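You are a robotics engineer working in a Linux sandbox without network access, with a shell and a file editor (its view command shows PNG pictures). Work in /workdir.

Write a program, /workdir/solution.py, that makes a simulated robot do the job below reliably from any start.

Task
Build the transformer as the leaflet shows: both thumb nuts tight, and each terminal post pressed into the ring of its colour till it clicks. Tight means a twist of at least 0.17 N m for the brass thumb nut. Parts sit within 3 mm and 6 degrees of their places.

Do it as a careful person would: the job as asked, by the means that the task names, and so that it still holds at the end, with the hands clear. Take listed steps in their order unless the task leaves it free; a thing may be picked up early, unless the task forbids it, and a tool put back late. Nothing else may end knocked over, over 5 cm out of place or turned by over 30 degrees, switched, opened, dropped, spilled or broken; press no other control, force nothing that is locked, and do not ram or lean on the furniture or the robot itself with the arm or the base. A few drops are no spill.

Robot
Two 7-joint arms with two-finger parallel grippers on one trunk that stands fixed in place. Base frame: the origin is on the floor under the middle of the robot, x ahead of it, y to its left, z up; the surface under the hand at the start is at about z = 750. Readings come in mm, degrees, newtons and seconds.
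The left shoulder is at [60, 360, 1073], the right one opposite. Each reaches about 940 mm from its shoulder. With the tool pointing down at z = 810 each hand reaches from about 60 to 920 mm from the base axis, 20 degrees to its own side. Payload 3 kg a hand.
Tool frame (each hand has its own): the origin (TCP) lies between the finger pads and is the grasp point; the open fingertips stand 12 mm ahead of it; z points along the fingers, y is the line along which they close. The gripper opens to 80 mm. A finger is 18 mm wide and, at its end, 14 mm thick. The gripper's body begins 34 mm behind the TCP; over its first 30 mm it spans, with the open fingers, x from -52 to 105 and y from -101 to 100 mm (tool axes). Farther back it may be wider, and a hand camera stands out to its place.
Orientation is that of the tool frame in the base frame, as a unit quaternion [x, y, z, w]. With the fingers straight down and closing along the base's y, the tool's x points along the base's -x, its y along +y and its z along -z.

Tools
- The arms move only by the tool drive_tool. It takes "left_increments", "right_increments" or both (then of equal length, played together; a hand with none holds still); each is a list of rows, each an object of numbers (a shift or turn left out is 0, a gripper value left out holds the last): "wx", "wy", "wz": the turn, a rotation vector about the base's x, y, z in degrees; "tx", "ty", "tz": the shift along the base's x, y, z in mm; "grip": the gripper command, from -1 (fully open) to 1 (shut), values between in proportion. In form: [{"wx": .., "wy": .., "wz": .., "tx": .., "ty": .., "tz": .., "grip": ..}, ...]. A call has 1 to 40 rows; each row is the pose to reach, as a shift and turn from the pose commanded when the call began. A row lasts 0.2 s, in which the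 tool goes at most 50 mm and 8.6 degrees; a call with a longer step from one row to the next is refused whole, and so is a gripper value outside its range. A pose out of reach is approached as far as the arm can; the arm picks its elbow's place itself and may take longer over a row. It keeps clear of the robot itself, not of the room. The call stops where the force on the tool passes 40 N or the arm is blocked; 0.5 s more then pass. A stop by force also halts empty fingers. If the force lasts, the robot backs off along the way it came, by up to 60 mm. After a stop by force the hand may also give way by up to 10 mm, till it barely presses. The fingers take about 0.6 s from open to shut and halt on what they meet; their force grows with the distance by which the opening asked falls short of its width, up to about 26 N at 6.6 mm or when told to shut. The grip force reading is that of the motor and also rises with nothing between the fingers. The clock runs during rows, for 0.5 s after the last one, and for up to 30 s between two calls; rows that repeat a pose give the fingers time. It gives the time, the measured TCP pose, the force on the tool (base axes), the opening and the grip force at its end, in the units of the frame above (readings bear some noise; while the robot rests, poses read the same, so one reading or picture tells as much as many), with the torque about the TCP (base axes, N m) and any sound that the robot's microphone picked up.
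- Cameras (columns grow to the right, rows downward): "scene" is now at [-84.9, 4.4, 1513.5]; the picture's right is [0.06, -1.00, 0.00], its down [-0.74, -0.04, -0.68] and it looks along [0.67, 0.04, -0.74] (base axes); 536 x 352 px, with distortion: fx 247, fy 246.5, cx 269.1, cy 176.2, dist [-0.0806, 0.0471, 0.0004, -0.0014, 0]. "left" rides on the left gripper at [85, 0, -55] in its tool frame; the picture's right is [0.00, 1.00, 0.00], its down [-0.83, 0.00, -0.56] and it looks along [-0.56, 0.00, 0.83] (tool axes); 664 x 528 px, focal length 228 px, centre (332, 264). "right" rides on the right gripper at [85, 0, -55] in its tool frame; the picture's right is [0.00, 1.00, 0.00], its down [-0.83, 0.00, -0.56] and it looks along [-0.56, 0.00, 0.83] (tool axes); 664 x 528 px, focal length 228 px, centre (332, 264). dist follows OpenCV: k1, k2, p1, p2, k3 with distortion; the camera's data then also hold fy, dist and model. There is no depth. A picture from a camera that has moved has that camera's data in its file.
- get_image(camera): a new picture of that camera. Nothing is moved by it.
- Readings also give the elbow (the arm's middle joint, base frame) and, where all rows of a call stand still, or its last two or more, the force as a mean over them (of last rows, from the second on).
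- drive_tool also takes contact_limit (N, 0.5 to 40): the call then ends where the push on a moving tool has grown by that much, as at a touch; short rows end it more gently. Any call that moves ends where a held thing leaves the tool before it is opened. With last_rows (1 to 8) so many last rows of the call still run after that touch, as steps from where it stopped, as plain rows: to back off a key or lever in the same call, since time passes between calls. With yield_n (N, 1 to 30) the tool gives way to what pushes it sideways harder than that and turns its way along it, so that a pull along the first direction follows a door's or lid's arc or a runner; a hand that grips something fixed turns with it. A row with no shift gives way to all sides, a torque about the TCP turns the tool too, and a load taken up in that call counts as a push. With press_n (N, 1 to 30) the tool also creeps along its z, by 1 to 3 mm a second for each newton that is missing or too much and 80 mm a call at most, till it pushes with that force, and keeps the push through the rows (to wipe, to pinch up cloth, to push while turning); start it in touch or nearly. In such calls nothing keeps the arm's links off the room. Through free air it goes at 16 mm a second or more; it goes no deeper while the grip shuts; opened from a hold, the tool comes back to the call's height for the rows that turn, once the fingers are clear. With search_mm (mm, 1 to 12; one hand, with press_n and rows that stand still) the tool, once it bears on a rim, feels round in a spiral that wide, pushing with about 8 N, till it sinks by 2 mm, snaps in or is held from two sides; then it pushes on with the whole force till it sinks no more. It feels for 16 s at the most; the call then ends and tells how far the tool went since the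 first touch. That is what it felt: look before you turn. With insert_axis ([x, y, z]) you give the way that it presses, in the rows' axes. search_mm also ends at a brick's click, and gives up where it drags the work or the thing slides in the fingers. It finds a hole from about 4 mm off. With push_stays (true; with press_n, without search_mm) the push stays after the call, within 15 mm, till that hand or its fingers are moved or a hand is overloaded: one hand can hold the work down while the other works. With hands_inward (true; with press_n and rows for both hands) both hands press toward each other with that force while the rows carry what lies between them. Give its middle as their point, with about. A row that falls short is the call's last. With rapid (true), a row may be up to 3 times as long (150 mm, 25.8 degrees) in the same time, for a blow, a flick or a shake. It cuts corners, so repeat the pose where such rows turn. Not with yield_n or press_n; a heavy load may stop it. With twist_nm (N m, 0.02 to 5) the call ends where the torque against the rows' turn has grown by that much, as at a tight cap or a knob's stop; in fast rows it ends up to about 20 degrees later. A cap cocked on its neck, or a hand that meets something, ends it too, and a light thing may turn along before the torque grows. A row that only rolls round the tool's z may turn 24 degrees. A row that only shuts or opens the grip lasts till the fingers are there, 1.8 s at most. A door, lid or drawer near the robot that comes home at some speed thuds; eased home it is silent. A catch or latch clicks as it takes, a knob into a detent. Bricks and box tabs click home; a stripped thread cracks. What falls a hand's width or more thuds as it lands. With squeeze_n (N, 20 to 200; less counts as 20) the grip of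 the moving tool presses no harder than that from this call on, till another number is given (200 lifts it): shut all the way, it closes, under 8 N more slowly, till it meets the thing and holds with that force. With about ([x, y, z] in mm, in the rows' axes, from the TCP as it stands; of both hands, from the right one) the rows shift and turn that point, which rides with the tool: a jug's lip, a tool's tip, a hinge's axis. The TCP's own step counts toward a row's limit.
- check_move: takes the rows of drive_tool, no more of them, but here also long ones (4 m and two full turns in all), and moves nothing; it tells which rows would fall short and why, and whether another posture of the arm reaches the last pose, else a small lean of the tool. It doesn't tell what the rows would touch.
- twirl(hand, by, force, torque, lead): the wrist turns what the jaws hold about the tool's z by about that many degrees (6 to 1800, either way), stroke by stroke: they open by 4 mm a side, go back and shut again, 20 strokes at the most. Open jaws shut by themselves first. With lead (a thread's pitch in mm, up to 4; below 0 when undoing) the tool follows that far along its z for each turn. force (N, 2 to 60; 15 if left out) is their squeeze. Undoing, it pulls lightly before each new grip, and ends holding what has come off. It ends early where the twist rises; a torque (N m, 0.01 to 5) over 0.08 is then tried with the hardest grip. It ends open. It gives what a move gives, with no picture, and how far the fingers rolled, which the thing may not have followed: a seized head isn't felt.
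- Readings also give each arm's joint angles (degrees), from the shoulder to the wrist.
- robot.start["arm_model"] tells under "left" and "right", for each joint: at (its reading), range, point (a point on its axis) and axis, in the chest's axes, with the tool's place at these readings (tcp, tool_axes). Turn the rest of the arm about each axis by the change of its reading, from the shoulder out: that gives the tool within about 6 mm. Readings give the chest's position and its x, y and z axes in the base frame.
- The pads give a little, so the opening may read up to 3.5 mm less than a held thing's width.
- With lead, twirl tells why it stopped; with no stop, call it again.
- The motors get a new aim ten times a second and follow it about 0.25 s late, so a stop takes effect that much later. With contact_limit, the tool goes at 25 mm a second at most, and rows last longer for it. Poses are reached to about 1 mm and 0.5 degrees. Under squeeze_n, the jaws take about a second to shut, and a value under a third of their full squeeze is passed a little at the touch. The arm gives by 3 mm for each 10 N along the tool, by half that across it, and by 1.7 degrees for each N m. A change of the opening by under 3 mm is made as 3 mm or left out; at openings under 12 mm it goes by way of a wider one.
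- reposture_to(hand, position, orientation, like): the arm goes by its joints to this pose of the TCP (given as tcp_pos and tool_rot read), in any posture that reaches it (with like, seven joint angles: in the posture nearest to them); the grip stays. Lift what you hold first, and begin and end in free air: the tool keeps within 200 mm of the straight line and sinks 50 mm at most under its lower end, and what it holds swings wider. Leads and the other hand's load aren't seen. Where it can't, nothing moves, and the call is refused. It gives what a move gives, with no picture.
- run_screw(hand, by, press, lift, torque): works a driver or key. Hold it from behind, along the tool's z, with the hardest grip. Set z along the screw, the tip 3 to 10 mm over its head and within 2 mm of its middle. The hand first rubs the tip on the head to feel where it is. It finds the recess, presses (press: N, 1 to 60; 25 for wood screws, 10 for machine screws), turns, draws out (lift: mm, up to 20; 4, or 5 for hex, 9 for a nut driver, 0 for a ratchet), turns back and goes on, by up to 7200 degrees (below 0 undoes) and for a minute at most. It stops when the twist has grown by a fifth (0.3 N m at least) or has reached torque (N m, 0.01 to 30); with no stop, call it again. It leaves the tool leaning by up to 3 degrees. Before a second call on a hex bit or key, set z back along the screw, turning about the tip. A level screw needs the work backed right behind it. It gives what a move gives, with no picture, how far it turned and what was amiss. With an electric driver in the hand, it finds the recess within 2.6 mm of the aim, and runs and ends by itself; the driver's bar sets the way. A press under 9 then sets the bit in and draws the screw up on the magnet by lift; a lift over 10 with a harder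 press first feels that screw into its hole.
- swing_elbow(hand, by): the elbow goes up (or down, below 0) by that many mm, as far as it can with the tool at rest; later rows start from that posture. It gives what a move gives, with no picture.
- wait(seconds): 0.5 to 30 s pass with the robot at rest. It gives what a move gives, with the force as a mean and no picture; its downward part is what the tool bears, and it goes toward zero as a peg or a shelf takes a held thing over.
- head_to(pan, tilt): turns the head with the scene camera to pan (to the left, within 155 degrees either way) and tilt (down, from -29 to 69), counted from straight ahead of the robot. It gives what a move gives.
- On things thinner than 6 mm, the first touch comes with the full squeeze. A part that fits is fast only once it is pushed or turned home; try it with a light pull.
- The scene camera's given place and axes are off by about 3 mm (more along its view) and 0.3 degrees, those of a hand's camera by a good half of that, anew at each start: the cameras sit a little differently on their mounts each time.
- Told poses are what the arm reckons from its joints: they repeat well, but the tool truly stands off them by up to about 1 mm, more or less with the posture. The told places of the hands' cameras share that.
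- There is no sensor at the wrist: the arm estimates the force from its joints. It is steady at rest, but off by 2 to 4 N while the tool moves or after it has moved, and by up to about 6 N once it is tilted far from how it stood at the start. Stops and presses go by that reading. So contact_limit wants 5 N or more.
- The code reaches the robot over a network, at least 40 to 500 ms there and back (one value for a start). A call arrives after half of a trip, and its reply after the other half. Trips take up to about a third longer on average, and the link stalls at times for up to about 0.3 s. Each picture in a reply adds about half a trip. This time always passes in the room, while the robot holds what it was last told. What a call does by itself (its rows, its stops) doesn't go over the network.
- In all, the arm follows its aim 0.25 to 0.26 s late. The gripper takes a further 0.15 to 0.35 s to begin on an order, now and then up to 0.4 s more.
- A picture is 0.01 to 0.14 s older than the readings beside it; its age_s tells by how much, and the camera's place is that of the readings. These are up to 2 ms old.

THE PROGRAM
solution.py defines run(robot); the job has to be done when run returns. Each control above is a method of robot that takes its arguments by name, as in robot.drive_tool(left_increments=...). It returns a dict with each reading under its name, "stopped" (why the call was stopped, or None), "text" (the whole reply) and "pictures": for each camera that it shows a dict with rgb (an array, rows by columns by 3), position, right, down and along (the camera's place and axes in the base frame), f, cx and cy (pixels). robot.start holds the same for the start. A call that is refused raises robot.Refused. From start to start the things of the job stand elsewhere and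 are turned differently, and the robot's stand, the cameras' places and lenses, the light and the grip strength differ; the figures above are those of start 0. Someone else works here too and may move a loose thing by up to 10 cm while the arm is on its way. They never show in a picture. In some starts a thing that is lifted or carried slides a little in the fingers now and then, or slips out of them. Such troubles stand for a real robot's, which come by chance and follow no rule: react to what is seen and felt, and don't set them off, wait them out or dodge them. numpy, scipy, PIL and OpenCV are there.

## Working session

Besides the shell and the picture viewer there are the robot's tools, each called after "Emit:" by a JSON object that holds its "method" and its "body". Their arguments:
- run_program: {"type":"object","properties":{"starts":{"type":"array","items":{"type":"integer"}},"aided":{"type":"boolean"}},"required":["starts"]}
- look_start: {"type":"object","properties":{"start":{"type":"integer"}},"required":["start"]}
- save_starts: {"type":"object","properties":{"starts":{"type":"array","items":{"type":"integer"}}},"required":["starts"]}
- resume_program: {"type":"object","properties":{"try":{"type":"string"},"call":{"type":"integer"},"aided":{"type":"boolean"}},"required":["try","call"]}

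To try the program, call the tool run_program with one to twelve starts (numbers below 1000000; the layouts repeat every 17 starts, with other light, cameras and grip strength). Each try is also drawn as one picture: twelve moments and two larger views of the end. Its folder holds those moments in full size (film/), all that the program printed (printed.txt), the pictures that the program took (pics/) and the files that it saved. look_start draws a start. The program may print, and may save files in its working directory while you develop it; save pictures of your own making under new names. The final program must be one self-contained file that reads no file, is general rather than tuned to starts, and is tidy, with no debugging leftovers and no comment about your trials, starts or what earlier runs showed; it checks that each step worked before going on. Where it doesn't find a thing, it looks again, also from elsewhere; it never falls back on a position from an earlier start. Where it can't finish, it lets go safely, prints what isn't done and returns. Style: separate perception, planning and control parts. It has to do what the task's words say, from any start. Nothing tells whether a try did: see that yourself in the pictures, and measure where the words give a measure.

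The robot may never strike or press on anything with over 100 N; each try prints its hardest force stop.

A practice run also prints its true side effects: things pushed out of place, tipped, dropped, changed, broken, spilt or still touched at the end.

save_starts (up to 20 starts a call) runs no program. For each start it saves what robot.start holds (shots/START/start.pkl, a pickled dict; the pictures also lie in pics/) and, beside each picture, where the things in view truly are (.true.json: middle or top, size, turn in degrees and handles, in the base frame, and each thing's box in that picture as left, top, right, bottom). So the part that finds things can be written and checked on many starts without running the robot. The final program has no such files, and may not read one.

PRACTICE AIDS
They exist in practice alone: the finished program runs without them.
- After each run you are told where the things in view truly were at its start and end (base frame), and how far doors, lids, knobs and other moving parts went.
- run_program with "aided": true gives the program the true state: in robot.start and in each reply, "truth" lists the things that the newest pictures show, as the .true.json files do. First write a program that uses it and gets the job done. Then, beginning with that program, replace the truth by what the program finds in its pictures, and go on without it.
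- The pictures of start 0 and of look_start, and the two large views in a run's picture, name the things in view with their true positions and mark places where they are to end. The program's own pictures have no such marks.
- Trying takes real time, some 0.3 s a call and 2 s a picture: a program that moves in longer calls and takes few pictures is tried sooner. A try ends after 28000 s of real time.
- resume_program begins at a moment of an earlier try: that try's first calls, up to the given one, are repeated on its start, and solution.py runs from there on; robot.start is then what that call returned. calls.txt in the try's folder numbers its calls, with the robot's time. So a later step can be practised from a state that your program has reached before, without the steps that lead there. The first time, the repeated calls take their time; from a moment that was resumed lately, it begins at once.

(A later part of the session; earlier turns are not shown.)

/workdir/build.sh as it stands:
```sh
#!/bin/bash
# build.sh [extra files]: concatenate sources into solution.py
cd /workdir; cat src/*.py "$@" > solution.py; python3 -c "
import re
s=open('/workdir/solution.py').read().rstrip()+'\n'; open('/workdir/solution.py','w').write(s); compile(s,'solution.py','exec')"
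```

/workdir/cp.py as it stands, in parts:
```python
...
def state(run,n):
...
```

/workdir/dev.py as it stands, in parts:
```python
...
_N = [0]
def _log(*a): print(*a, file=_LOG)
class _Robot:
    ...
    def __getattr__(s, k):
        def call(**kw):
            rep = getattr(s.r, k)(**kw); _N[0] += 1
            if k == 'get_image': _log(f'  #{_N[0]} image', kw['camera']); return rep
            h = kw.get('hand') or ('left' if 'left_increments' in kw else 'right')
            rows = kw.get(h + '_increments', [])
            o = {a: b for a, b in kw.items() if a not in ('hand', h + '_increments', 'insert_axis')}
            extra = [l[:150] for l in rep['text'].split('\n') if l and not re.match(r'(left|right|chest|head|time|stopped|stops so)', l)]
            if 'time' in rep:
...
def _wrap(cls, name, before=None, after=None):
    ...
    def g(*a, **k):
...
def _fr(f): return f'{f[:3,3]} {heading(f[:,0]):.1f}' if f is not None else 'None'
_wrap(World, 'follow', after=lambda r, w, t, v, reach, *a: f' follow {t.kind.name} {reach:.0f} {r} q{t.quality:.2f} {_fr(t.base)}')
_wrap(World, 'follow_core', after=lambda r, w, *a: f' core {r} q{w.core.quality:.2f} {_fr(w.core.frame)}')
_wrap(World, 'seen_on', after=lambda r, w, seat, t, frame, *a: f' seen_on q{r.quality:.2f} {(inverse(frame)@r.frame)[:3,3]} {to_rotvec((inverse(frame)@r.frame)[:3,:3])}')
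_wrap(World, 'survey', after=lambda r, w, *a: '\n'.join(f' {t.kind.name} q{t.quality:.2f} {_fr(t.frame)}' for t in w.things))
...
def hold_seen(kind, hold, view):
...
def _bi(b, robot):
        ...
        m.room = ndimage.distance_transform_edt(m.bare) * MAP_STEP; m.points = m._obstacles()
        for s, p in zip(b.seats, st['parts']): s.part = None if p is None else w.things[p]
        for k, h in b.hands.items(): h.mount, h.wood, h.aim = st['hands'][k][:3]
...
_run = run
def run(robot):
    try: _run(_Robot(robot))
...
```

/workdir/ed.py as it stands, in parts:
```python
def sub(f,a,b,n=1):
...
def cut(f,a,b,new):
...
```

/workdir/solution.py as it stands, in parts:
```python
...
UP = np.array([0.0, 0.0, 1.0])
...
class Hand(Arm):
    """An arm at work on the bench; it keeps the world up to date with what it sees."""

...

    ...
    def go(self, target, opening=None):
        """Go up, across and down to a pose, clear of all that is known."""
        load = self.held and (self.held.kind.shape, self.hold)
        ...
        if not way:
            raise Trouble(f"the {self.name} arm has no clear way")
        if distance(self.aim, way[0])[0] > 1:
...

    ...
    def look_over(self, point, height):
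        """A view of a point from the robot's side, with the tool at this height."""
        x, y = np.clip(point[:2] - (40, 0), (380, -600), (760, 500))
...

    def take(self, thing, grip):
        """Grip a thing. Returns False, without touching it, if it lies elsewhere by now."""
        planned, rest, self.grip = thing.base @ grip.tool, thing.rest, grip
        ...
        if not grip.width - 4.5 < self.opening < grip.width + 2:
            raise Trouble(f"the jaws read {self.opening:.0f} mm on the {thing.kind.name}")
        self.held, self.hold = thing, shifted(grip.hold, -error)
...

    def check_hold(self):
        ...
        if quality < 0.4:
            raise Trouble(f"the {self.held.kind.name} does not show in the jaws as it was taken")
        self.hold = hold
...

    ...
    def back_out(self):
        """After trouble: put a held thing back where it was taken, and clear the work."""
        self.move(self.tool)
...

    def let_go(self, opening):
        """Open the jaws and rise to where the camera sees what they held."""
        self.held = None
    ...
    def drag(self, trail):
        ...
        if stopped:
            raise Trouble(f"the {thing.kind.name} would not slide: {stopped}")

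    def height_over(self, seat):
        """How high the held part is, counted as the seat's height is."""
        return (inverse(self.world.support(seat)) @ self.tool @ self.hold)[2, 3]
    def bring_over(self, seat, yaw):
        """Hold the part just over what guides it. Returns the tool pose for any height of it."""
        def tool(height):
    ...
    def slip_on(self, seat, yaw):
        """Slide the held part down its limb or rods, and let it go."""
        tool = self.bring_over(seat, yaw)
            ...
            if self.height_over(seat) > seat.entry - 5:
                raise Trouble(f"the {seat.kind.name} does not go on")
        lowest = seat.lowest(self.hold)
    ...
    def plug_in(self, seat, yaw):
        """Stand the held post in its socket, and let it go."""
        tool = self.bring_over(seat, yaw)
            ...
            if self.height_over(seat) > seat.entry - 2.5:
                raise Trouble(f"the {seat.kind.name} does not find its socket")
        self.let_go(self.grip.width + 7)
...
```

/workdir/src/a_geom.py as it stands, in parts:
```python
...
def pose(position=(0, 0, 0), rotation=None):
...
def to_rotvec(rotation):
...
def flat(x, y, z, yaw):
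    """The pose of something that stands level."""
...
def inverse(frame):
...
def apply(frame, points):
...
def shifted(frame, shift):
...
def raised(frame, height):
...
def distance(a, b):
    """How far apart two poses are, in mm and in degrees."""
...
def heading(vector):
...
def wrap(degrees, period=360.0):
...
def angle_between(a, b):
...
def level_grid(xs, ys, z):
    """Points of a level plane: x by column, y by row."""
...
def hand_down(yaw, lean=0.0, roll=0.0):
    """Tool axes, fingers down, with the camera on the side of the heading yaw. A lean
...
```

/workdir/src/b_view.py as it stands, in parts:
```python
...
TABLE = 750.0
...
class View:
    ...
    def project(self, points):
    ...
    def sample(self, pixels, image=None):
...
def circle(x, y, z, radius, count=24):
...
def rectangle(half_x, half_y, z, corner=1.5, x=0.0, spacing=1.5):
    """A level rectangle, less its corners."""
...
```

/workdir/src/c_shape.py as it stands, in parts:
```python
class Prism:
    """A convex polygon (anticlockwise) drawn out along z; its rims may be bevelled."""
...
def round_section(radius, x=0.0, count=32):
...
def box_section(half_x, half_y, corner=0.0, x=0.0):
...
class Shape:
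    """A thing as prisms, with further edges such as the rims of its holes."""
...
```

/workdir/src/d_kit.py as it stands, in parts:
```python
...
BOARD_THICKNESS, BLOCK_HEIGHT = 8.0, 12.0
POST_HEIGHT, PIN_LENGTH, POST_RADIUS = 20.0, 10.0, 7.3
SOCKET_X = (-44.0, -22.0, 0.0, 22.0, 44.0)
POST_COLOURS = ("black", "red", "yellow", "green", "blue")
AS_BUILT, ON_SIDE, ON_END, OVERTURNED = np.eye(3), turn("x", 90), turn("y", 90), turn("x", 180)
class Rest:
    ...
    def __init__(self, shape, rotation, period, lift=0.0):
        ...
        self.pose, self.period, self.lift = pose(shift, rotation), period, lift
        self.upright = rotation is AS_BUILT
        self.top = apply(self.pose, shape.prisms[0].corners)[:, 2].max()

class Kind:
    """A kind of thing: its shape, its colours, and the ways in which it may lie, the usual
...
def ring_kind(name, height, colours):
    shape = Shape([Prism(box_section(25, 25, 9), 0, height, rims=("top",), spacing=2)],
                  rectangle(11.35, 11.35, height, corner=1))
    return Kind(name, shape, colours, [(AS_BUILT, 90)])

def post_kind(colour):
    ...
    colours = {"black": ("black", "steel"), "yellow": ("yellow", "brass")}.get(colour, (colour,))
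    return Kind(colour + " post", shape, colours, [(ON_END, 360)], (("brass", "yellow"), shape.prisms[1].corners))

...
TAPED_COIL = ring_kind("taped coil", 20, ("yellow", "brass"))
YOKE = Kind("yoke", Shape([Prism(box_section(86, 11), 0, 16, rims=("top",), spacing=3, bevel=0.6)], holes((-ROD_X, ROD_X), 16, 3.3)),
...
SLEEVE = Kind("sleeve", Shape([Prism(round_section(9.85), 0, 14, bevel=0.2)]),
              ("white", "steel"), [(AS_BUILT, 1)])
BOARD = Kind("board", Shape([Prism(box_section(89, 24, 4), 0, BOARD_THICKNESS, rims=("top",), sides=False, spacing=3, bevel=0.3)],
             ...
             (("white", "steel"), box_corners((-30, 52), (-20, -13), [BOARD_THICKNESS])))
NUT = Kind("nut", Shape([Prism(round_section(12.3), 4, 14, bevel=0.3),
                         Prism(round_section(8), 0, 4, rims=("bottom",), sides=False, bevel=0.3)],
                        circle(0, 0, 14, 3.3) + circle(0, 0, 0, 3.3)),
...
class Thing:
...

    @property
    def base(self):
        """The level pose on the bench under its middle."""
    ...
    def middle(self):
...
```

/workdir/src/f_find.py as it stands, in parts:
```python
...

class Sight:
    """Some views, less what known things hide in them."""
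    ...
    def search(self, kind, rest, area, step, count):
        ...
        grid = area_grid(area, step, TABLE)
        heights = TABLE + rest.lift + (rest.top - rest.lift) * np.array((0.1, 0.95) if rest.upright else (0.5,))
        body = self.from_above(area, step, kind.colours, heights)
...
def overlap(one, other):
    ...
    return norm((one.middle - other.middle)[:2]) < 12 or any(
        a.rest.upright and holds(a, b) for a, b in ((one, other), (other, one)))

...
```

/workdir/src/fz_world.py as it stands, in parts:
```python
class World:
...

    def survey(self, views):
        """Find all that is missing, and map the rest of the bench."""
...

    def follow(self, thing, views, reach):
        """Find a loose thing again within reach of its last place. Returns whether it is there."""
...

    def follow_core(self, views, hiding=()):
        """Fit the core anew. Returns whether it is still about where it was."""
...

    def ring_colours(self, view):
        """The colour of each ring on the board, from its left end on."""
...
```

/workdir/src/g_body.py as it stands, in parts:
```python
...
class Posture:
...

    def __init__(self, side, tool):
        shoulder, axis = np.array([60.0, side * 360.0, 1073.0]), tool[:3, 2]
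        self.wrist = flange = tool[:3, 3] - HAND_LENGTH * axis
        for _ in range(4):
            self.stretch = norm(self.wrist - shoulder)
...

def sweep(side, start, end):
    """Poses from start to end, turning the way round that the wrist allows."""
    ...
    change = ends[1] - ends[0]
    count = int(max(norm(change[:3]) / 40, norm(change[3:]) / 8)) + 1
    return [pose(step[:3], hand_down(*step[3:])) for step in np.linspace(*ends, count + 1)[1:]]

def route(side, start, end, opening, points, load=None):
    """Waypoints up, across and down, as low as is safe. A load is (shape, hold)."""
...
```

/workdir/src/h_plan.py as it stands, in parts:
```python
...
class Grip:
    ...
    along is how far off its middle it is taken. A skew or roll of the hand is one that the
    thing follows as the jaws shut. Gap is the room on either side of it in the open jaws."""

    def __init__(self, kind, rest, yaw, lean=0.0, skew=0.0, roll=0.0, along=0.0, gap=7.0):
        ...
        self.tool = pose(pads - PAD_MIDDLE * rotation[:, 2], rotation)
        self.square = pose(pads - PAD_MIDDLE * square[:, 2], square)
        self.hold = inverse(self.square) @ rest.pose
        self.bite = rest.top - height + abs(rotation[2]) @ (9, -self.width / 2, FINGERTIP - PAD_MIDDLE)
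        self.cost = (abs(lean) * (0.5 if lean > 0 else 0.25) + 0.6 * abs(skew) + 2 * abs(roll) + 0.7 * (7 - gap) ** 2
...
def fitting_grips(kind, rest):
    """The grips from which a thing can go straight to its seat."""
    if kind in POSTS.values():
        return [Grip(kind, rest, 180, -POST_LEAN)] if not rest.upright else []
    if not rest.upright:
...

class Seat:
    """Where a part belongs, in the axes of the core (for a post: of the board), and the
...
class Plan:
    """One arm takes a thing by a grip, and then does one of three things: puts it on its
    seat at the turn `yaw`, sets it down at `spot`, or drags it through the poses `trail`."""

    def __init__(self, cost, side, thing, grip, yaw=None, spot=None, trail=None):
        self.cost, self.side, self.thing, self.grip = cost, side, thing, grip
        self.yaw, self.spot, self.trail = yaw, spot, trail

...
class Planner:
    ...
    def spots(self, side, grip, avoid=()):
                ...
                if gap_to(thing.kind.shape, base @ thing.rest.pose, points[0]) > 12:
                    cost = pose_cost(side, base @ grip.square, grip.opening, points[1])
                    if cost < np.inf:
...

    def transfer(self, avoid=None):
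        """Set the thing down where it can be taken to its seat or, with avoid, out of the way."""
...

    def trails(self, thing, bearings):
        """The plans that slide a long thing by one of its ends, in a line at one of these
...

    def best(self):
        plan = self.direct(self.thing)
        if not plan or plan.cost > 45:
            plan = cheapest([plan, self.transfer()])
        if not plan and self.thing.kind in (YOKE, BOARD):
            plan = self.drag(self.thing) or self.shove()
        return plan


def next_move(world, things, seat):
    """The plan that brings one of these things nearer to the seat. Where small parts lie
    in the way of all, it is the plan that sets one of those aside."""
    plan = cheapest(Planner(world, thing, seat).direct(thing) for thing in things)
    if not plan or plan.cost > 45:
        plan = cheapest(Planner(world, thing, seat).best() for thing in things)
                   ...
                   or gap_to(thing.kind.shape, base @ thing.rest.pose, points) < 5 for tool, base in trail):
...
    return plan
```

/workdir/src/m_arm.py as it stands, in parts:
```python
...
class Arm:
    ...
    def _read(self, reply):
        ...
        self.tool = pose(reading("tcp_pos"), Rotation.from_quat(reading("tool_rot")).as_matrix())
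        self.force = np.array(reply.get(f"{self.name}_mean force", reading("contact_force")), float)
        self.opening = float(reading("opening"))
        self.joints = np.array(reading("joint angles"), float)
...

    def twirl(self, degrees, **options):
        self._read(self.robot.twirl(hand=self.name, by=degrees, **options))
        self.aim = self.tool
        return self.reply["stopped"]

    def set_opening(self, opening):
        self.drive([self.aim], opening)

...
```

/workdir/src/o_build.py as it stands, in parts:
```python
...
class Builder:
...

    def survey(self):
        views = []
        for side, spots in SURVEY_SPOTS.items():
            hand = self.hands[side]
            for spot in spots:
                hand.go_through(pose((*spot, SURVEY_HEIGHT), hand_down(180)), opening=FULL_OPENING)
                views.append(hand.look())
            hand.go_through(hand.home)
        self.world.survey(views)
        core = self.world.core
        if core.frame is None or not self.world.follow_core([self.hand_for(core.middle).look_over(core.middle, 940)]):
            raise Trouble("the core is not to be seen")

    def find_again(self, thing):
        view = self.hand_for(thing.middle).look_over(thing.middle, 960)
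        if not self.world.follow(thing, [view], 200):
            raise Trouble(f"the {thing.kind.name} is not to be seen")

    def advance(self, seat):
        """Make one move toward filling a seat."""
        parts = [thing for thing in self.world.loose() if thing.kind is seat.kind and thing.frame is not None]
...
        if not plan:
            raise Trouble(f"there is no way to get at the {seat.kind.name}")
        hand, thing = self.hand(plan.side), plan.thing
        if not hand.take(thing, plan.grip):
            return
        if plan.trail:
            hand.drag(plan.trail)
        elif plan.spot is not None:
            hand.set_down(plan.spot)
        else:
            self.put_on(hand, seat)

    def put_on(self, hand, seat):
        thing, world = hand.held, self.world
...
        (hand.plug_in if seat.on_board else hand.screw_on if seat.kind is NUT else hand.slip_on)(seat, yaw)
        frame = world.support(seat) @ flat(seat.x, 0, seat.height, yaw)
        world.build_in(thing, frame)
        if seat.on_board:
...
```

View /workdir/v.png

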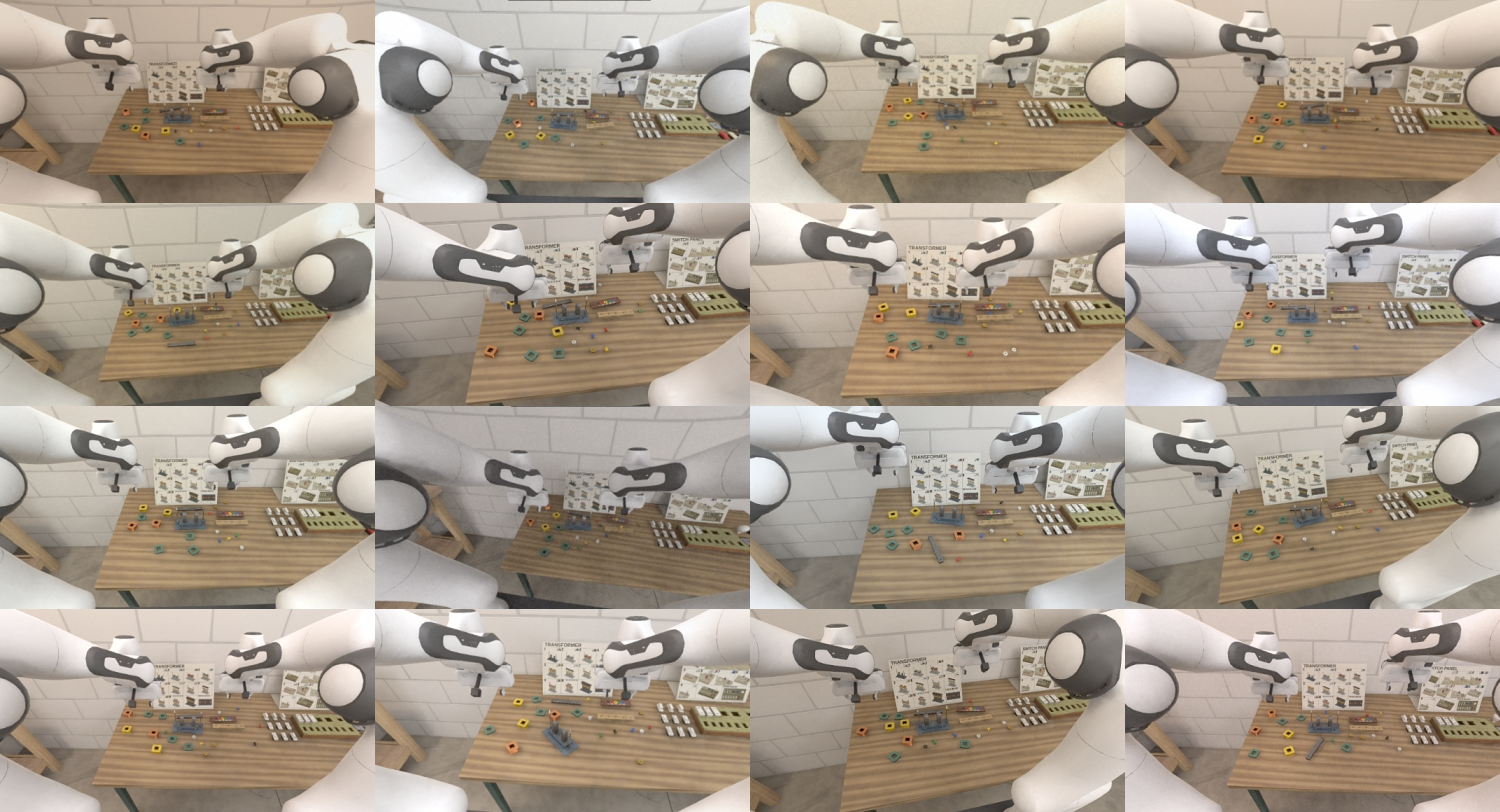

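```bash
cd /workdir && python3 - <<'EOF'
from ed import *
sub('d','Prism(round_section(12.3), 4, 14, bevel=0.3)','Prism(round_section(12.3), 4.3, 14, bevel=0.3)')
sub('d','Prism(round_section(8), 0, 4, rims','Prism(round_section(7.7), 0, 4.3, rims')
sub('d','''    shape = Shape([Prism(box_section(25, 25, 9), 0, height, rims=("top",), spacing=2)],
                  rectangle(11.35, 11.35, height, corner=1))
    return Kind(name, shape, colours, [(AS_BUILT, 90)])''','''    shape = Shape([Prism(box_section(25, 25, 9), 0, height, spacing=2)],
                  rectangle(11.35, 11.35, height, corner=1) + rectangle(11.35, 11.35, 0, corner=1))
    return Kind(name, shape, colours, [(AS_BUILT, 90), (ON_SIDE, 180)])''')
sub('d','("white", "steel"), [(AS_BUILT, 1)])','("white", "steel"), [(AS_BUILT, 1), (ON_SIDE, 180)])')
sub('d','[(ON_END, 360)]','[(ON_END, 360), (OVERTURNED, 1)]')
sub('d','''        self.upright = rotation is AS_BUILT
''','''        self.upright, self.level = rotation is AS_BUILT, abs(rotation[2, 2]) > 0.5
''')
sub('f','(0.1, 0.95) if rest.upright else (0.5,)','(0.1, 0.95) if rest.level else (0.5,)')
sub('f','a.rest.upright and holds','a.rest.level and holds')
sub('f','''class Sight:''','''def shows_collar(base, view):
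    """Whether a nut that lies flat has its collar up; its other face is plain."""
    rings = np.array([apply(base, circle(0, 0, 14, radius).points) for radius in np.arange(5.5, 10.6, 0.5)])
    brightness = view.sample(view.project(rings)).mean(axis=2)
    return np.sort(np.ptp(brightness, axis=0))[-12:].mean() > 0.24 * brightness.mean()


class Sight:''')
cut('fz','    def follow(self','    def follow_core','''    def follow(self, thing, view, reach):
        """Find a loose thing again within reach of its last place. Returns whether it is there."""
        x, y = thing.middle[:2]
        sight, seen = Sight([view], self.known(thing)), Thing(thing.kind)
        find_things([seen], sight.known, [view], (x - reach, x + reach, y - reach, y + reach), 1.5, 0.55, any_rest=True)
        seen = max(seen, sight.check(thing), key=lambda seen: seen.quality + 0.05 * (seen.rest is thing.rest))
        if seen.quality <= 0.55:
            return False
        if thing.kind is NUT and seen.rest.level:
            faces = [sight.check(Thing(NUT, seen.base @ rest.pose, rest)) for rest in NUT.rests[:2]]
            seen = faces[int(shows_collar(faces[0].base, view))]
        turned = heading((inverse(thing.base) @ seen.base)[:, 0])
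        base = seen.base @ flat(0, 0, 0, wrap(turned, seen.rest.period) - turned)
        thing.frame, thing.rest, thing.quality = base @ seen.rest.pose, seen.rest, seen.quality
        return True

''')
cut('fz','    def follow_core','    def ring_colours','''    def follow_core(self, view, hiding=()):
        """Fit the core anew, by the board once that is on. Returns whether it is still about where it was."""
        thing = self.core if self.board.seat is None else self.board
        mounting = inverse(self.core.frame) @ thing.frame
        start = flat(*self.core.frame[:2, 3], TABLE, heading(self.core.frame[:, 0])) @ mounting
        others = [(other.kind.shape, other.frame) for other in self.built(but=thing)] + list(hiding)
        fits = [refine(thing.kind.shape, start @ flat(x, y, 0, 0), [view], (2, 2, 1, 0.01, 0.01, 1), others)
                for x, y in ((0, 0), (3, 3), (3, -3), (-3, 3), (-3, -3))]
        frame, self.core.quality = max(fits, key=lambda fit: fit[1] + 0.05 * (fit is fits[0]))
        if self.core.quality > 0.45:
            self.move_core(frame @ inverse(mounting))
        return self.core.quality > 0.45

    def height_seen(self, seat, view):
        """How far above its seat the view shows a part that was put on; None if it is not there."""
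        others = [(other.kind.shape, other.frame) for other in self.built(but=seat.part)]
        fits = [refine(seat.kind.shape, raised(seat.part.frame, height), [view], (0.3, 0.3, 2, 0.2, 0.2, 1), others)
                for height in np.arange(0, seat.entry - seat.height + 2, 3)]
        frame, seat.part.quality = max(fits, key=lambda fit: fit[1] + 0.1 * (fit is fits[0]))
        return frame[2, 3] - seat.part.frame[2, 3] if seat.part.quality > 0.5 else None

''')
sub('g','''def sweep(side, start, end):''','''def sweep(side, start, end):''')
sub('g','count = int(max(norm(change[:3]) / 40, norm(change[3:]) / 8)) + 1','count = int(max(norm(change[:2]) / 20, norm(change[3:]) / 4)) + 1')
cut('g','def route(',None,'''def bare_detour(start, end, radius, points):
    """A spot to go by, so that a carried thing is over other things as little as may be."""
    spots = level_grid(np.arange(380.0, 800, 30), np.arange(-420.0, 421, 30), 0)[..., :2].reshape(-1, 2)
    spots = np.vstack([(start + end) / 2, spots])
    tree, costs = KDTree(points[:, :2]), 0
    for fixed in (start, end):
        way = spots[:, None] + np.linspace(0, 1, 24)[:, None] * (fixed - spots)[:, None]
        costs += norm(fixed - spots, axis=1) * (1 + 6 * np.mean(tree.query(way)[0] < radius + 12, axis=1))
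    return spots[np.argmin(costs)]


def route(side, start, end, opening, points, load=None):
    """Poses that lead up from start, across and to above end, clear of the points. A load,
    (shape, hold), is carried low, and over the bare bench where there is a choice."""
    def in_reach(tool):
        posture = Posture(side, tool)
        return posture.stretch < 716 and posture.bend > 8 and posture.crossing < 300

    def at(tool, height):
        return raised(tool, height - tool[2, 3])

    def floor(tool):
        close = near(points, tool[:3, 3], 330)
        for height in np.arange(TABLE + 45, TABLE + 350, 15):
            lifted = at(tool, height)
            room, bench = clearances(lifted, opening, Posture(side, lifted).wrist, close)
            if load:
                room = min(room, gap_to(load[0], lifted @ load[1], close))
                bench = min(bench, apply(lifted @ load[1], load[0].corners)[:, 2].min() - TABLE)
            if room > 10 and bench > 30:
                return height
        return np.inf

    detours = [[], [pose((480, side * 200, start[2, 3]), hand_down(180))]]
    if load:
        halfway = sweep(side, start, end)
        spot = bare_detour(start[:2, 3], end[:2, 3], min(load[0].radius, 40), points)
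        detours.insert(0, [pose((*spot, start[2, 3]), halfway[len(halfway) // 2][:3, :3])])
    for detour in detours:
        stops = [start] + detour + [end]
        tools = [start] + [tool for one, other in zip(stops, stops[1:]) for tool in sweep(side, one, other)]
        heights = ndimage.maximum_filter1d([floor(tool) for tool in tools], 3)
        heights = np.minimum(np.maximum.accumulate(heights), np.maximum.accumulate(heights[::-1])[::-1])
        heights[[0, -1]] = np.maximum(heights[[0, -1]], (start[2, 3], end[2, 3]))
        steps = np.arange(len(tools))
        heights = np.max(heights - (30 if load else 12) * abs(steps - steps[:, None]), axis=1)
        if heights.max() < np.inf and all(in_reach(at(*stop)) for stop in zip(tools[1:], heights[1:])):
            way = [at(*stop) for stop in zip(tools, heights)]
            return way[:-1:2] + way[-1:]
    return None
''')
sub('g','''    def __init__(self, side, tool):
        shoulder, axis = np.array([60.0, side * 360.0, 1073.0]), tool[:3, 2]
''','''    def __init__(self, side, tool):
        self.shoulder = shoulder = np.array([60.0, side * 360.0, 1073.0])
        axis = tool[:3, 2]
''')
sub('g','''    @property
    def strain''','''    def swivel(self, elbow):
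        """By how many degrees an elbow has swung aside from straight up."""
        along = (self.wrist - self.shoulder) / norm(self.wrist - self.shoulder)
        return angle_between(square_to(elbow - self.shoulder, along), square_to(UP, along))

    @property
    def strain''')
sub('m','''        self.force = np.array(reply.get(f"{self.name}_mean force", reading("contact_force")), float)
''','''        self.elbow = np.array(reading("elbow"), float)
''')
sub('m','''    def set_opening(''','''    def keep_elbow_up(self):
        if Posture(self.side, self.tool).swivel(self.elbow) > 35:
            self._read(self.robot.swing_elbow(hand=self.name, by=200))

    def set_opening(''')

# ---- planning
sub('h','''        self.bite = rest.top''','''        self.bite = rest.top''')
sub('h','''class Seat:''','''def misturned(kind, frame):
    """By how many degrees a thing would have to be tipped before a fitting grip can take it."""
    tilt = angle_between(frame[:3, 2], UP)
    return abs(tilt - 90) if kind in POSTS.values() else tilt if kind is NUT else min(tilt, 180 - tilt)


@functools.lru_cache(None)
def tipping_grips(kind, rest):
    """The grips that take a thing with the hand leant one way, to set it down with the hand
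    leant the other way, so that it comes to lie on its next side."""
    grips = []
    for yaw, leans in itertools.product(range(0, 360, 15 if rest.period == 1 else 90), ((-50, 28), (28, -50))):
        grip = Grip(kind, rest, yaw, leans[0])
        tool = pose(rotation=hand_down(yaw, leans[1]))
        corners = apply(tool @ grip.hold, kind.shape.corners)
        if grip.bite > 4 and misturned(kind, tool @ grip.hold) < misturned(kind, rest.pose) - 60:
            grip.laying = shifted(tool, -np.r_[corners.mean(axis=0)[:2], corners[:, 2].min()])
            grips.append(grip)
    return grips


class Seat:''')
sub('h','''        self.square = pose(pads - PAD_MIDDLE * square[:, 2], square)
        self.hold = inverse(self.square) @ rest.pose
''','''        self.laying = pose(pads - PAD_MIDDLE * square[:, 2], square)
        self.hold = inverse(self.laying) @ rest.pose
''')
sub('h','''Gap is the room on either side of it in the open jaws."""''','''Gap is the room on either side of it in the open jaws. Tool
    and laying are the tool's poses over the thing's base, to take it and to set it down."""''')
sub('h','base @ grip.square','base @ grip.laying')
sub('h','''        return [Grip(kind, rest, 180, -POST_LEAN)] if not rest.upright else []''','''        return [] if rest.level else [Grip(kind, rest, 180, -POST_LEAN)]''')
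sub('h','''    if kind in POSTS.values():
        grips = [grip for grip in grips if grip.yaw % 180''','''    if kind in POSTS.values() and not rest.level:
        grips = [grip for grip in grips if grip.yaw % 180''')
sub('h','''    def __init__(self, cost, side, thing, grip, yaw=None, spot=None, trail=None):
        self.cost, self.side, self.thing, self.grip = cost, side, thing, grip
        self.yaw, self.spot, self.trail = yaw, spot, trail''','''    def __init__(self, cost, side, thing, grip, spot=None, trail=None):
        self.cost, self.side, self.thing, self.grip = cost, side, thing, grip
        self.spot, self.trail = spot, trail''')
sub('h','seat at the turn `yaw`, sets it','seat, sets it')
cut('h','    def transfer(self','    def trails(','''    def onward(self, thing):
        """The best next pick of a thing: the one for its seat, or one that tips it over."""
        if misturned(thing.kind, thing.rest.pose) < 45:
            return self.direct(thing)
        return cheapest(self.picks(thing, tipping_grips(thing.kind, thing.rest), 1))

    def transfer(self, grips, rate, avoid=()):
        """Set the thing down at a free spot. rate(thing) gives the cost of what is then left to do."""
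        thing = self.thing
        for pick in self.picks(thing, grips, 3)[:3]:
            best, tried = None, 0
            for spot in self.spots(pick.side, pick.grip, avoid):
                if spot is None:
                    tried += 1
                    if tried >= 25 or tried >= 3 and best:
                        break
                elif not best or pick.cost + spot[0] + 40 < best.cost:
                    cost = pick.cost + spot[0] + 40 + rate(thing.at(spot[1]))
                    best = cheapest([best, Plan(cost, pick.side, thing, pick.grip, spot=spot[1])])
            if best:
                return best
        return None

    def lifting_grips(self):
        return [grip for grip in moving_grips(self.thing.kind, self.thing.rest) if abs(grip.along) <= BALANCED]

''')
cut('h','    def best(self)','def next_move','''    def best(self):
        thing = self.thing
        if misturned(thing.kind, thing.rest.pose) < 45:
            plan = self.direct(thing)
        else:
            plan = self.transfer(tipping_grips(thing.kind, thing.rest), lambda moved: 0)
        if not plan or plan.spot is None and plan.cost > 45:
            plan = cheapest([plan, self.transfer(self.lifting_grips(), lambda moved: getattr(self.onward(moved), "cost", np.inf))])
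        if not plan and thing.kind in (YOKE, BOARD):
            plan = self.drag(thing) or self.shove()
        return plan


''')
sub('h','''                plan = plan or Planner(world, other, seat).transfer(swept)''','''                planner = Planner(world, other, seat)
                plan = plan or planner.transfer(planner.lifting_grips(), lambda moved: 0, swept)''')
EOF
cat > src/n_hand.py <<'EOF'


# ----------------------------------------------------------------------------
# Control: what a hand does with the parts
# ----------------------------------------------------------------------------

LOOK_HEIGHT = 55.0
THREAD_PITCH, FREE_TURNS = 1.0, 5.2
POST_FORCE = 26.0


class Hand(Arm):
    """An arm at work on the bench; it keeps the world up to date with what it sees."""

    def __init__(self, robot, name, world):
        super().__init__(robot, name)
        self.world = world
        self.held = self.hold = self.grip = None
        self.home = pose((470, self.side * 520, 1070), hand_down(180))

    def go(self, target, opening=None):
        """Go up, across and down to a pose, clear of all that is known."""
        load = self.held and (self.held.kind.shape, self.hold)
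        way = route(self.side, self.aim, target, max(self.opening, opening or 0), self.world.obstacles([self.held]), load)
        if not way:
            raise Trouble(f"the {self.name} arm has no clear way")
        rise, descent = subdivide(self.aim, way[:1], 20, 8), subdivide(way[-1], [target], 20, 8)
        if opening is not None and way[0][2, 3] > self.aim[2, 3] + 1:
            self.go_through(*rise)
            rise = []
        self.go_through(*rise, *way[1:], *descent, opening=opening, step=45)
        self.keep_elbow_up()

    def park(self):
        if distance(self.aim, self.home)[0] > 5:
            self.go(self.home)

    def look_over(self, point, height):
        """A view of a point from the robot's side, with the tool at this height."""
        x, y = np.clip(point[:2] - (40, 0), (400, -600), (760, 500))
        self.go(pose((x, y, height), hand_down(180)), FULL_OPENING)
        return self.look()

    def sight_core(self):
        """Take a view, and fit the core to it."""
        view = self.look()
        if self.held:
            self.check_hold(view)
        if not self.world.follow_core(view, [(self.held.kind.shape, view.tool @ self.hold)] if self.held else []):
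            raise Lost(self.world.core)
        return view

    def take(self, thing, grip):
        """Grip a thing. Returns False, without touching it, if it lies elsewhere by now."""
        planned, rest, self.grip = thing.base @ grip.tool, thing.rest, grip
        self.go(raised(planned, LOOK_HEIGHT), grip.opening)
        view = self.look()
        if not (self.world.follow(thing, view, 30 + thing.kind.shape.radius) or self.world.follow(thing, view, 220)):
            raise Lost(thing)
        target = thing.base @ grip.tool
        if thing.rest is not rest or max(distance(target, planned)) > 6:
            return False
        self.go_through(raised(target, 30), step=20)
        self.settle(target, 0.8)
        error = (inverse(target) @ self.tool)[:3, 3] * (1, 0, 1)
        self.set_opening(0)
        if not grip.width - 4.5 < self.opening < grip.width + 2:
            raise Trouble(f"the jaws read {self.opening:.0f} mm on the {thing.kind.name}")
        self.held, self.hold = thing, shifted(grip.hold, -error)
        return True

    def check_hold(self, view):
        hold, quality = hold_seen(self.held.kind, self.hold, view)
        if quality < 0.4:
            raise Trouble(f"the {self.held.kind.name} does not show in the jaws as it was taken")
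        self.hold = hold

    def let_go(self, opening):
        """Open the jaws and rise to where the camera sees what they held."""
        self.held = None
        self.set_opening(opening)
        self.go_through(raised(self.aim, LOOK_HEIGHT), step=15)

    def lay_down(self, tool):
        """Set the held thing on what lies under it, at about this pose of the tool."""
        thing, grip = self.held, self.grip
        self.go(raised(tool, 30))
        self.hold = hold_seen(thing.kind, self.hold, self.look())[0]
        sunk = np.diff([apply(tool @ hold, thing.kind.shape.corners)[:, 2].min() for hold in (self.hold, grip.hold)])[0]
        self.settle(raised(tool, 0.5 + max(sunk, 0)), 1.0)
        self.let_go(grip.opening)

    def set_down(self, base):
        thing = self.held
        self.lay_down(base @ self.grip.laying)
        thing.frame = base @ thing.rest.pose

    def drag(self, trail):
        thing = self.held
        stopped = self.move(*(tool for tool, _ in trail), step=10, swing=4)
        thing.frame = min(trail, key=lambda stop: distance(stop[0], self.tool)[0])[1] @ thing.rest.pose
        self.let_go(self.grip.opening)
        if stopped:
            raise Trouble(f"the {thing.kind.name} would not slide: {stopped}")

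    def back_out(self):
        """After trouble: put a held thing back where it was taken, and clear the work."""
        thing = self.held
        self.move(self.tool)
        if thing and self.opening < self.grip.width - 6:
            self.held, thing.frame = None, flat(*self.tool[:2, 3], TABLE, 0) @ thing.rest.pose
            raise Lost(thing)
        if thing:
            self.lay_down(thing.base @ self.grip.tool)
        elif self.grip:
            self.let_go(max(self.opening, self.grip.opening))

    def height_over(self, seat):
        """How high the held part is, counted as the seat's height is."""
        return (inverse(self.world.support(seat)) @ self.tool @ self.hold)[2, 3]

    def bring_over(self, seat, yaw):
        """Hold the part just over what guides it. Returns the tool pose for any height of it."""
        def tool(height):
            return seat.tool(self.world.support(seat), self.hold, yaw, height)

        lookout = tool(seat.entry + (65 if seat.on_board else 25))
        self.go(lookout @ pose((0, 55 * np.sign(-lookout[0, 1]) * (seat.kind is BOARD), 0)))
        self.sight_core()
        self.go_through(tool(seat.entry + 16), step=15)
        offset = self.settle(tool(seat.entry + 4), 0.45)
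        return lambda height: shifted(tool(height), offset)

    def slip_on(self, seat, yaw):
        """Slide the held part down its limb or rods, and let it go."""
        tool = self.bring_over(seat, yaw)
        self.feel_to(tool(seat.entry - 11), step=1.5)
        if self.height_over(seat) > seat.entry - 6:
            self.press(8, search_mm=4)
            if self.height_over(seat) > seat.entry - 6:
                raise Trouble(f"the {seat.kind.name} does not go on")
        for _ in range(2):
            above = self.height_over(seat) - seat.lowest(self.hold)
            if above > 2.5:
                self.feel_to(raised(self.aim, -above))
        self.let_go(self.grip.width + 9)

    def screw_on(self, seat, yaw):
        """Set the held nut on its rod and run it down till it nearly bears."""
        tool = self.bring_over(seat, yaw)
        self.feel_to(tool(seat.entry - 5), step=1.5)
        if self.height_over(seat) > seat.entry - 0.5:
            self.press(8, search_mm=3)
        self.held, left = None, 360 * FREE_TURNS
        while left > 30:
            rolled, stopped = self.twirl(min(left, 1800), force=15, torque=0.07, lead=THREAD_PITCH)
            left = 0 if stopped or rolled < 10 else left - rolled
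        self.let_go(self.grip.width + 9)

    def tighten(self, seat, hold, yaw, torque):
        """Turn a nut down till its twist reaches the torque. Returns the degrees that this took."""
        def tool():
            return seat.tool(self.world.support(seat), hold, yaw, seat.height + 0.5)

        if distance(self.aim, raised(tool(), LOOK_HEIGHT))[0] > 8:
            self.go(raised(tool(), LOOK_HEIGHT), 40)
        self.sight_core()
        self.go_through(raised(tool(), 22), step=15)
        self.settle(tool(), 0.6)
        total = 0
        for _ in range(4):
            rolled, stopped = self.twirl(900, force=15, torque=torque, lead=THREAD_PITCH)
            total += rolled
            if stopped:
                break
        self.let_go(40)
        if "torque asked" not in (stopped or ""):
            raise Trouble(f"the nut does not come tight: {stopped}")
        return total

    def plug_in(self, seat, yaw):
        """Stand the held post in its socket, and let it go."""
        tool = self.bring_over(seat, yaw)
        self.feel_to(tool(seat.lowest(self.hold)), step=1.5)
        if self.height_over(seat) > seat.entry - 2.5:
            self.press(8, search_mm=3)
            if self.height_over(seat) > seat.entry - 2.5:
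                raise Trouble(f"the {seat.kind.name} does not find its socket")
        self.let_go(self.grip.width + 7)

    def press_home(self, seat):
        """Press a part down with the fingertips, astride of the limb or rod that it is on.
        Returns whether a click was heard."""
        top = seat.height + seat.kind.shape.corners[:, 2].max() + FINGERTIP
        opening = 26 if seat.on_limb else 9 if seat.kind is SLEEVE else 0

        def tool(yaw, above):
            return self.world.support(seat) @ pose((seat.x, 0, top + above), hand_down(yaw))

        yaws = [180 * (seat.x < 0)] if seat.on_limb else [0, 180]
        yaw = min(yaws, key=lambda yaw: Posture(self.side, tool(yaw, 0)).strain)
        self.go(tool(yaw, seat.entry - seat.height + 35), opening)
        above = self.world.height_seen(seat, self.sight_core())
        if above is None:
            raise Lost(seat.part)
        self.settle(tool(yaw, above + 6), 0.8)
        self.press(POST_FORCE if seat.on_board else 8, rows=10)
        clicked = "click" in self.reply["text"]
        self.go_through(tool(yaw, seat.entry - seat.height + 35), step=15)
        return clicked
EOF
python3 - <<'EOF'
from ed import *
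cut('m','    def twirl(','    def keep_elbow','''    def twirl(self, degrees, **options):
        """Returns how far the fingers rolled, and why they stopped early or else None."""
        self._read(self.robot.twirl(hand=self.name, by=float(degrees), **options))
        self.aim = self.tool
        return float(self.reply["fingers rolled"]), self.reply["stopped"]

''')
cut('o','    def survey(self','def run(','''    def survey(self):
        views = []
        for side, spots in SURVEY_SPOTS.items():
            hand = self.hands[side]
            for spot in spots:
                hand.go_through(pose((*spot, SURVEY_HEIGHT), hand_down(180)), opening=FULL_OPENING)
                views.append(hand.look())
            hand.go_through(hand.home)
        self.world.survey(views)
        core = self.world.core
        if core.frame is None or not self.world.follow_core(self.hand_for(core.middle).look_over(core.middle, 940)):
            raise Trouble("the core is not to be seen")

    def find_again(self, thing):
        view = self.hand_for(thing.middle).look_over(thing.middle, 960)
        if not self.world.follow(thing, view, 200):
            raise Trouble(f"the {thing.kind.name} is not to be seen")

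    def advance(self, seat):
        """Make one move toward filling a seat."""
        parts = [thing for thing in self.world.loose() if thing.kind is seat.kind and thing.frame is not None]
        plan = next_move(self.world, parts, seat)
        if not plan:
            raise Trouble(f"there is no way to get at the {seat.kind.name}")
        hand, thing = self.hand(plan.side), plan.thing
        if not hand.take(thing, plan.grip):
            return
        if plan.trail:
            hand.drag(plan.trail)
        elif plan.spot is not None:
            hand.set_down(plan.spot)
            if not self.world.follow(thing, hand.look(), 60 + thing.kind.shape.radius):
                raise Lost(thing)
        else:
            self.put_on(hand, seat)

    def put_on(self, hand, seat):
        thing, world = hand.held, self.world
        yaw = Planner(world, thing, seat).seating(hand.side, hand.hold, hand.grip.width)[1]
        (hand.plug_in if seat.on_board else hand.screw_on if seat.kind is NUT else hand.slip_on)(seat, yaw)
        world.build_in(thing, world.support(seat) @ flat(seat.x, 0, seat.height, yaw))
        seat.part = thing
        if seat.on_board:
            hand.press_home(seat)
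        above = world.height_seen(seat, hand.look())

    def tighten(self, seat, torque):
        grip = fitting_grips(NUT, NUT.rests[0])[0]
        planner = Planner(self.world, seat.part, seat)
        ways = {side: planner.seating(side, grip.hold, 40) for side in self.hands}
        side = min(ways, key=lambda side: ways[side][0] + 15 * (side != self.working.side))
        return self.hand(side).tighten(seat, grip.hold, ways[side][1], torque)

    def recover(self, trouble):
        hand = self.working
        try:
            if not isinstance(trouble, Lost):
                self.world.mishaps.append((hand.side, hand.aim))
            if hand.held or not isinstance(trouble, Lost):
                hand.back_out()
        except Lost as lost:
            trouble = lost
        if isinstance(trouble, Lost):
            self.find_again(trouble.thing)

    def fill(self, seat):
        troubles = 0
        for _ in range(16):
            if seat.part:
                return
            try:
                self.advance(seat)
            except Trouble as trouble:
                troubles += 1
                if troubles > 5:
                    raise
                self.recover(trouble)
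        raise Trouble(f"the {seat.kind.name} is not in its place")

    def post_seats(self):
        board = self.world.board
        view = self.hand_for(board.middle).look_over(board.middle, 960)
        colours = self.world.follow_core(view) and self.world.ring_colours(view)
        if not colours:
            raise Trouble("the colours of the board's rings are not to be made out")
        return [Seat(POSTS[colour], x, BOARD_THICKNESS, BOARD_THICKNESS + PIN_LENGTH) for colour, x in zip(colours, SOCKET_X)]

    def build(self):
        if self.world.bench is None:
            self.get_ready()
        for seat in self.seats:
            self.fill(seat)
        if not self.seats[-1].on_board:
            first, second = self.seats[-2:]
            for seat, torque in ((second, 0.07), (first, 0.24), (second, 0.24), (first, 0.24)):
                self.tighten(seat, torque)
            self.seats += self.post_seats()
        for seat in self.seats:
            self.fill(seat)
        for hand in self.hands.values():
            hand.park()


''')
sub('dev.py',"_wrap(World, 'seen_on', after=lambda r, w, seat, t, frame, *a: f' seen_on q{r.quality:.2f} {(inverse(frame)@r.frame)[:3,3]} {to_rotvec((inverse(frame)@r.frame)[:3,:3])}')",
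 "_wrap(World, 'height_seen', after=lambda r, w, seat, *a: f' seen_on q{seat.part.quality:.2f} {r if r is None else round(r,1)}')\n_wrap(Hand, 'tighten', before=lambda h, s, *a: f'TIGHTEN {h.name} {s.x} {a[1:]}')\n_wrap(Hand, 'press_home', before=lambda h, s, *a: f'PRESS', after=lambda r, *a: f' clicked {r}')")
sub('dev.py',"q{t.quality:.2f} {_fr(t.base)}')","q{t.quality:.2f} {_fr(t.base)} rest{t.kind.rests.index(t.rest)}')")
sub('dev.py',"        for s, p in zip(b.seats, st['parts'])","        if len(st['parts']) > len(b.seats): b.seats += [Seat(POSTS[c], x, 8, 18) for c, x in zip(POST_COLOURS, SOCKET_X)]\n        for s, p in zip(b.seats, st['parts'])")
sub('dev.py',"if k == 'get_image': _log(f'  #{_N[0]} image', kw['camera']); return rep","""if k == 'get_image':
                _log(f'  #{_N[0]} image', kw['camera'])
                if 'truth' in rep: _log('   TRUTH', [t for t in rep['truth'] if 'nut' in t['name'] or 'post' in t['name']])
                return rep
            if k == 'twirl' and not hasattr(s.r, '_k'): _log([q for q in rep if not re.match('left|right', q)])""")
sub('dev.py',"not hasattr(s.r, '_k')","kw['by'] > 1700")
sub('m','float(self.reply["fingers rolled"])','float(re.search(r"fingers rolled: (-?[\\d.]+)", self.reply["text"]).group(1))')
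EOF
./build.sh dev.py; cat > t24.py <<'EOF'
from cp import *
import time
w,st=state('013_start0',-295)
seat=leaflet_seats()[-2]
for kind,ri in((NUT,1),(NUT,2),(SLEEVE,1),(TAPED_COIL,1),(POSTS['red'],1)):
  for yaw in(0,90,200):
    th=w.of_kind(kind)[0]; keep=th.frame,th.rest,th.seat; th.seat=None; th.rest=kind.rests[ri]; th.frame=flat(480,-80,750,yaw)@th.rest.pose
    t=time.time(); p=next_move(w,[th],Seat(kind,76,133,141))
    print(kind.name,ri,yaw,len(tipping_grips(kind,th.rest)),p and (round(p.cost),p.side,p.grip.yaw,p.grip.lean,p.spot[:2,3],round(misturned(kind,p.grip.laying@p.grip.hold))),round(time.time()-t,1))
    th.frame,th.rest,th.seat=keep
th=w.of_kind(NUT)[0]; g=fitting_grips(NUT,NUT.rests[0])[36]; t=time.time()
r=route(1,th.base@g.tool,seat.tool(w.core.frame,g.hold,210,166),24,w.obstacles([th]),(NUT.shape,g.hold)); print(time.time()-t,np.array([[*x[:3,3],heading(x[:,0])] for x in r]).round())
EOF
OMP_NUM_THREADS=1 python3 t24.py; OMP_NUM_THREADS=1 python3 t22.py | head -9;  OMP_NUM_THREADS=1 python3 t12.py 0 5
```

```text
nut 1 0 48 (61, 1, 15, -50, array([490., -50.]), 102) 0.2
nut 1 90 48 (61, -1, 15, -50, array([490., -50.]), 102) 0.2
nut 1 200 48 (61, 1, 60, -50, array([490., -50.]), 102) 0.2
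nut 2 0 2 (61, -1, 90, -50, array([490., -50.]), 12) 0.1
nut 2 90 2 (72, 1, 90, -50, array([490., -50.]), 12) 1.7
nut 2 200 2 (61, -1, 90, -50, array([490., -50.]), 12) 0.1
sleeve 1 0 4 (68, 1, 90, 0, array([490., -50.]), 90) 2.6
sleeve 1 90 4 (68, 1, 90, 0, array([490., -50.]), 90) 2.2
sleeve 1 200 4 (68, 1, 270, 0, array([490., -50.]), 90) 2.1
taped coil 1 0 4 (63, 1, 270, -50, array([490.,   0.]), 12) 0.1
taped coil 1 90 4 (63, 1, 270, -50, array([490.,   0.]), 12) 0.1
taped coil 1 200 4 (63, -1, 270, -50, array([490.,   0.]), 12) 0.1
red post 1 0 48 (61, -1, 300, -50, array([515., -50.]), 12) 0.2
red post 1 90 48 (61, 1, 165, -50, array([490.,   0.]), 12) 0.1
red post 1 200 48 (61, -1, 105, -50, array([515., -50.]), 12) 0.1
spacer [-0.0 -1.0 0 q0.89] [0.2 0.5 0 q0.83] [-0.1 0.1 0 q0.90] [0.4 0.6 0 q0.82] [-0.0 0.2 0 q0.89] [-0.5 0.8 0 q0.89] [-0.6 0.3 0 q0.87]
copper coil [0.0 -0.2 -0 q0.78] [-0.3 0.7 0 q0.76] [0.0 0.2 -0 q0.66]
taped coil [-0.2 0.6 0 q0.85] [-0.5 0.0 0 q0.85] [-0.3 0.2 0 q0.85]
yoke [0.0 0.0 -0 q0.73]
sleeve [0.5 0.4 2 q0.87] [-0.1 0.6 0 q0.85]
board [-0.3 0.5 -0 q0.64]
nut [0.2 -0.2 -0 q0.86]
post [-0.1 -0.3 0 q0.84] [0.2 0.1 -0 q0.60]
0.7584679892813124 [ 1.16  0.05 16.77]
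0 yok:Lr-6>L boa:Rg2(34) yel:Ll-15s-28r12>Rl-50 gre:Rl-30s28>Rl-50[4s]
5 spa:NONE spa:NONE nut:R(29) blu:Rl-50(26)Traceback (most recent call last):
  File "/workdir/t24.py", line 12, in <module>
    r=route(1,th.base@g.tool,seat.tool(w.core.frame,g.hold,210,166),24,w.obstacles([th]),(NUT.shape,g.hold)); print(time.time()-t,np.array([[*x[:3,3],heading(x[:,0])] for x in r]).round())
                                                                                                                                                                                ^
TypeError: 'NoneType' object is not iterable
Traceback (most recent call last):
  File "/workdir/t22.py", line 12, in <module>
    w.follow(th,[v],100)
    ~~~~~~~~^^^^^^^^^^^^
  File "/workdir/src/fz_world.py", line 56, in follow
    sight, seen = Sight([view], self.known(thing)), Thing(thing.kind)
                  ~~~~~^^^^^^^^^^^^^^^^^^^^^^^^^^^
  File "/workdir/src/f_find.py", line 46, in __init__
    self.usable = [cover(view, self.known) for view in views]
                   ~~~~~^^^^^^^^^^^^^^^^^^
  File "/workdir/src/f_find.py", line 8, in cover
    hidden = np.zeros(view.free.shape, np.uint8)
                      ^^^^^^^^^
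AttributeError: 'list' object has no attribute 'free'
```

```bash
cd /workdir && rm -f /tmp/w*.pkl && python3 - <<'EOF'
from ed import *
sub('h','''            grip.laying = shifted(tool, -np.r_[corners.mean(axis=0)[:2], corners[:, 2].min()])
''','''            lowest = min(corners[:, 2].min(), apply(tool, hand_solids(round(grip.opening))[3])[..., 2].min() - 2.5)
            grip.laying = shifted(tool, -np.r_[corners.mean(axis=0)[:2], lowest])
''')
sub('t24.py','r=route(','print(th.base@g.tool,w.core.frame)\nr=route(')
sub('t24.py','in(0,90,200)','in(0,)')
EOF
OMP_NUM_THREADS=1 python3 t24.py; OMP_NUM_THREADS=1 python3 t12.py 5
```

```text
nut 1 0 48 (61, 1, 15, -50, array([490., -50.]), 102) 0.2
nut 2 0 2 (61, -1, 90, -50, array([490., -50.]), 12) 0.1
sleeve 1 0 4 (61, -1, 90, -50, array([490., -50.]), 12) 0.1
taped coil 1 0 4 (63, 1, 270, -50, array([490.,   0.]), 12) 0.1
red post 1 0 48 (61, -1, 300, -50, array([515., -50.]), 12) 0.2
[[ -1.     0.02   0.   781.56]
 [  0.02   1.     0.   -70.78]
 [ -0.     0.    -1.   765.  ]
 [  0.     0.     0.     1.  ]] [[  0.     1.    -0.   647.57]
 [ -1.     0.    -0.    70.72]
 [ -0.     0.     1.   750.03]
 [  0.     0.     0.     1.  ]]
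5 nut:R(29) blu:Rl-50(26)Traceback (most recent call last):
  File "/workdir/t24.py", line 13, in <module>
    r=route(1,th.base@g.tool,seat.tool(w.core.frame,g.hold,210,166),24,w.obstacles([th]),(NUT.shape,g.hold)); print(time.time()-t,np.array([[*x[:3,3],heading(x[:,0])] for x in r]).round())
                                                                                                                                                                                ^
TypeError: 'NoneType' object is not iterable
```

```bash
cd /workdir && sed -i 's/th=w.of_kind(NUT)\[0\]; g=/th=w.of_kind(NUT)[1]; g=/; s/^print(th.base.*//' t24.py && OMP_NUM_THREADS=1 python3 t24.py | tail -14; ./build.sh dev.py && echo built
```

```text
 [ 596.  203.  870.   44.]
 [ 600.  199.  885.   36.]
 [ 604.  195.  885.   28.]
 [ 608.  190.  915.   20.]
 [ 612.  186.  915.   12.]
 [ 616.  182.  915.    4.]
 [ 620.  177.  915.   -4.]
 [ 624.  173.  915.  -12.]
 [ 628.  169.  915.  -20.]
 [ 632.  164.  915.  -28.]
 [ 636.  160.  915.  -36.]
 [ 640.  155.  915.  -44.]
 [ 644.  151.  915.  -52.]
 [ 648.  147.  931.  -60.]]
built
```

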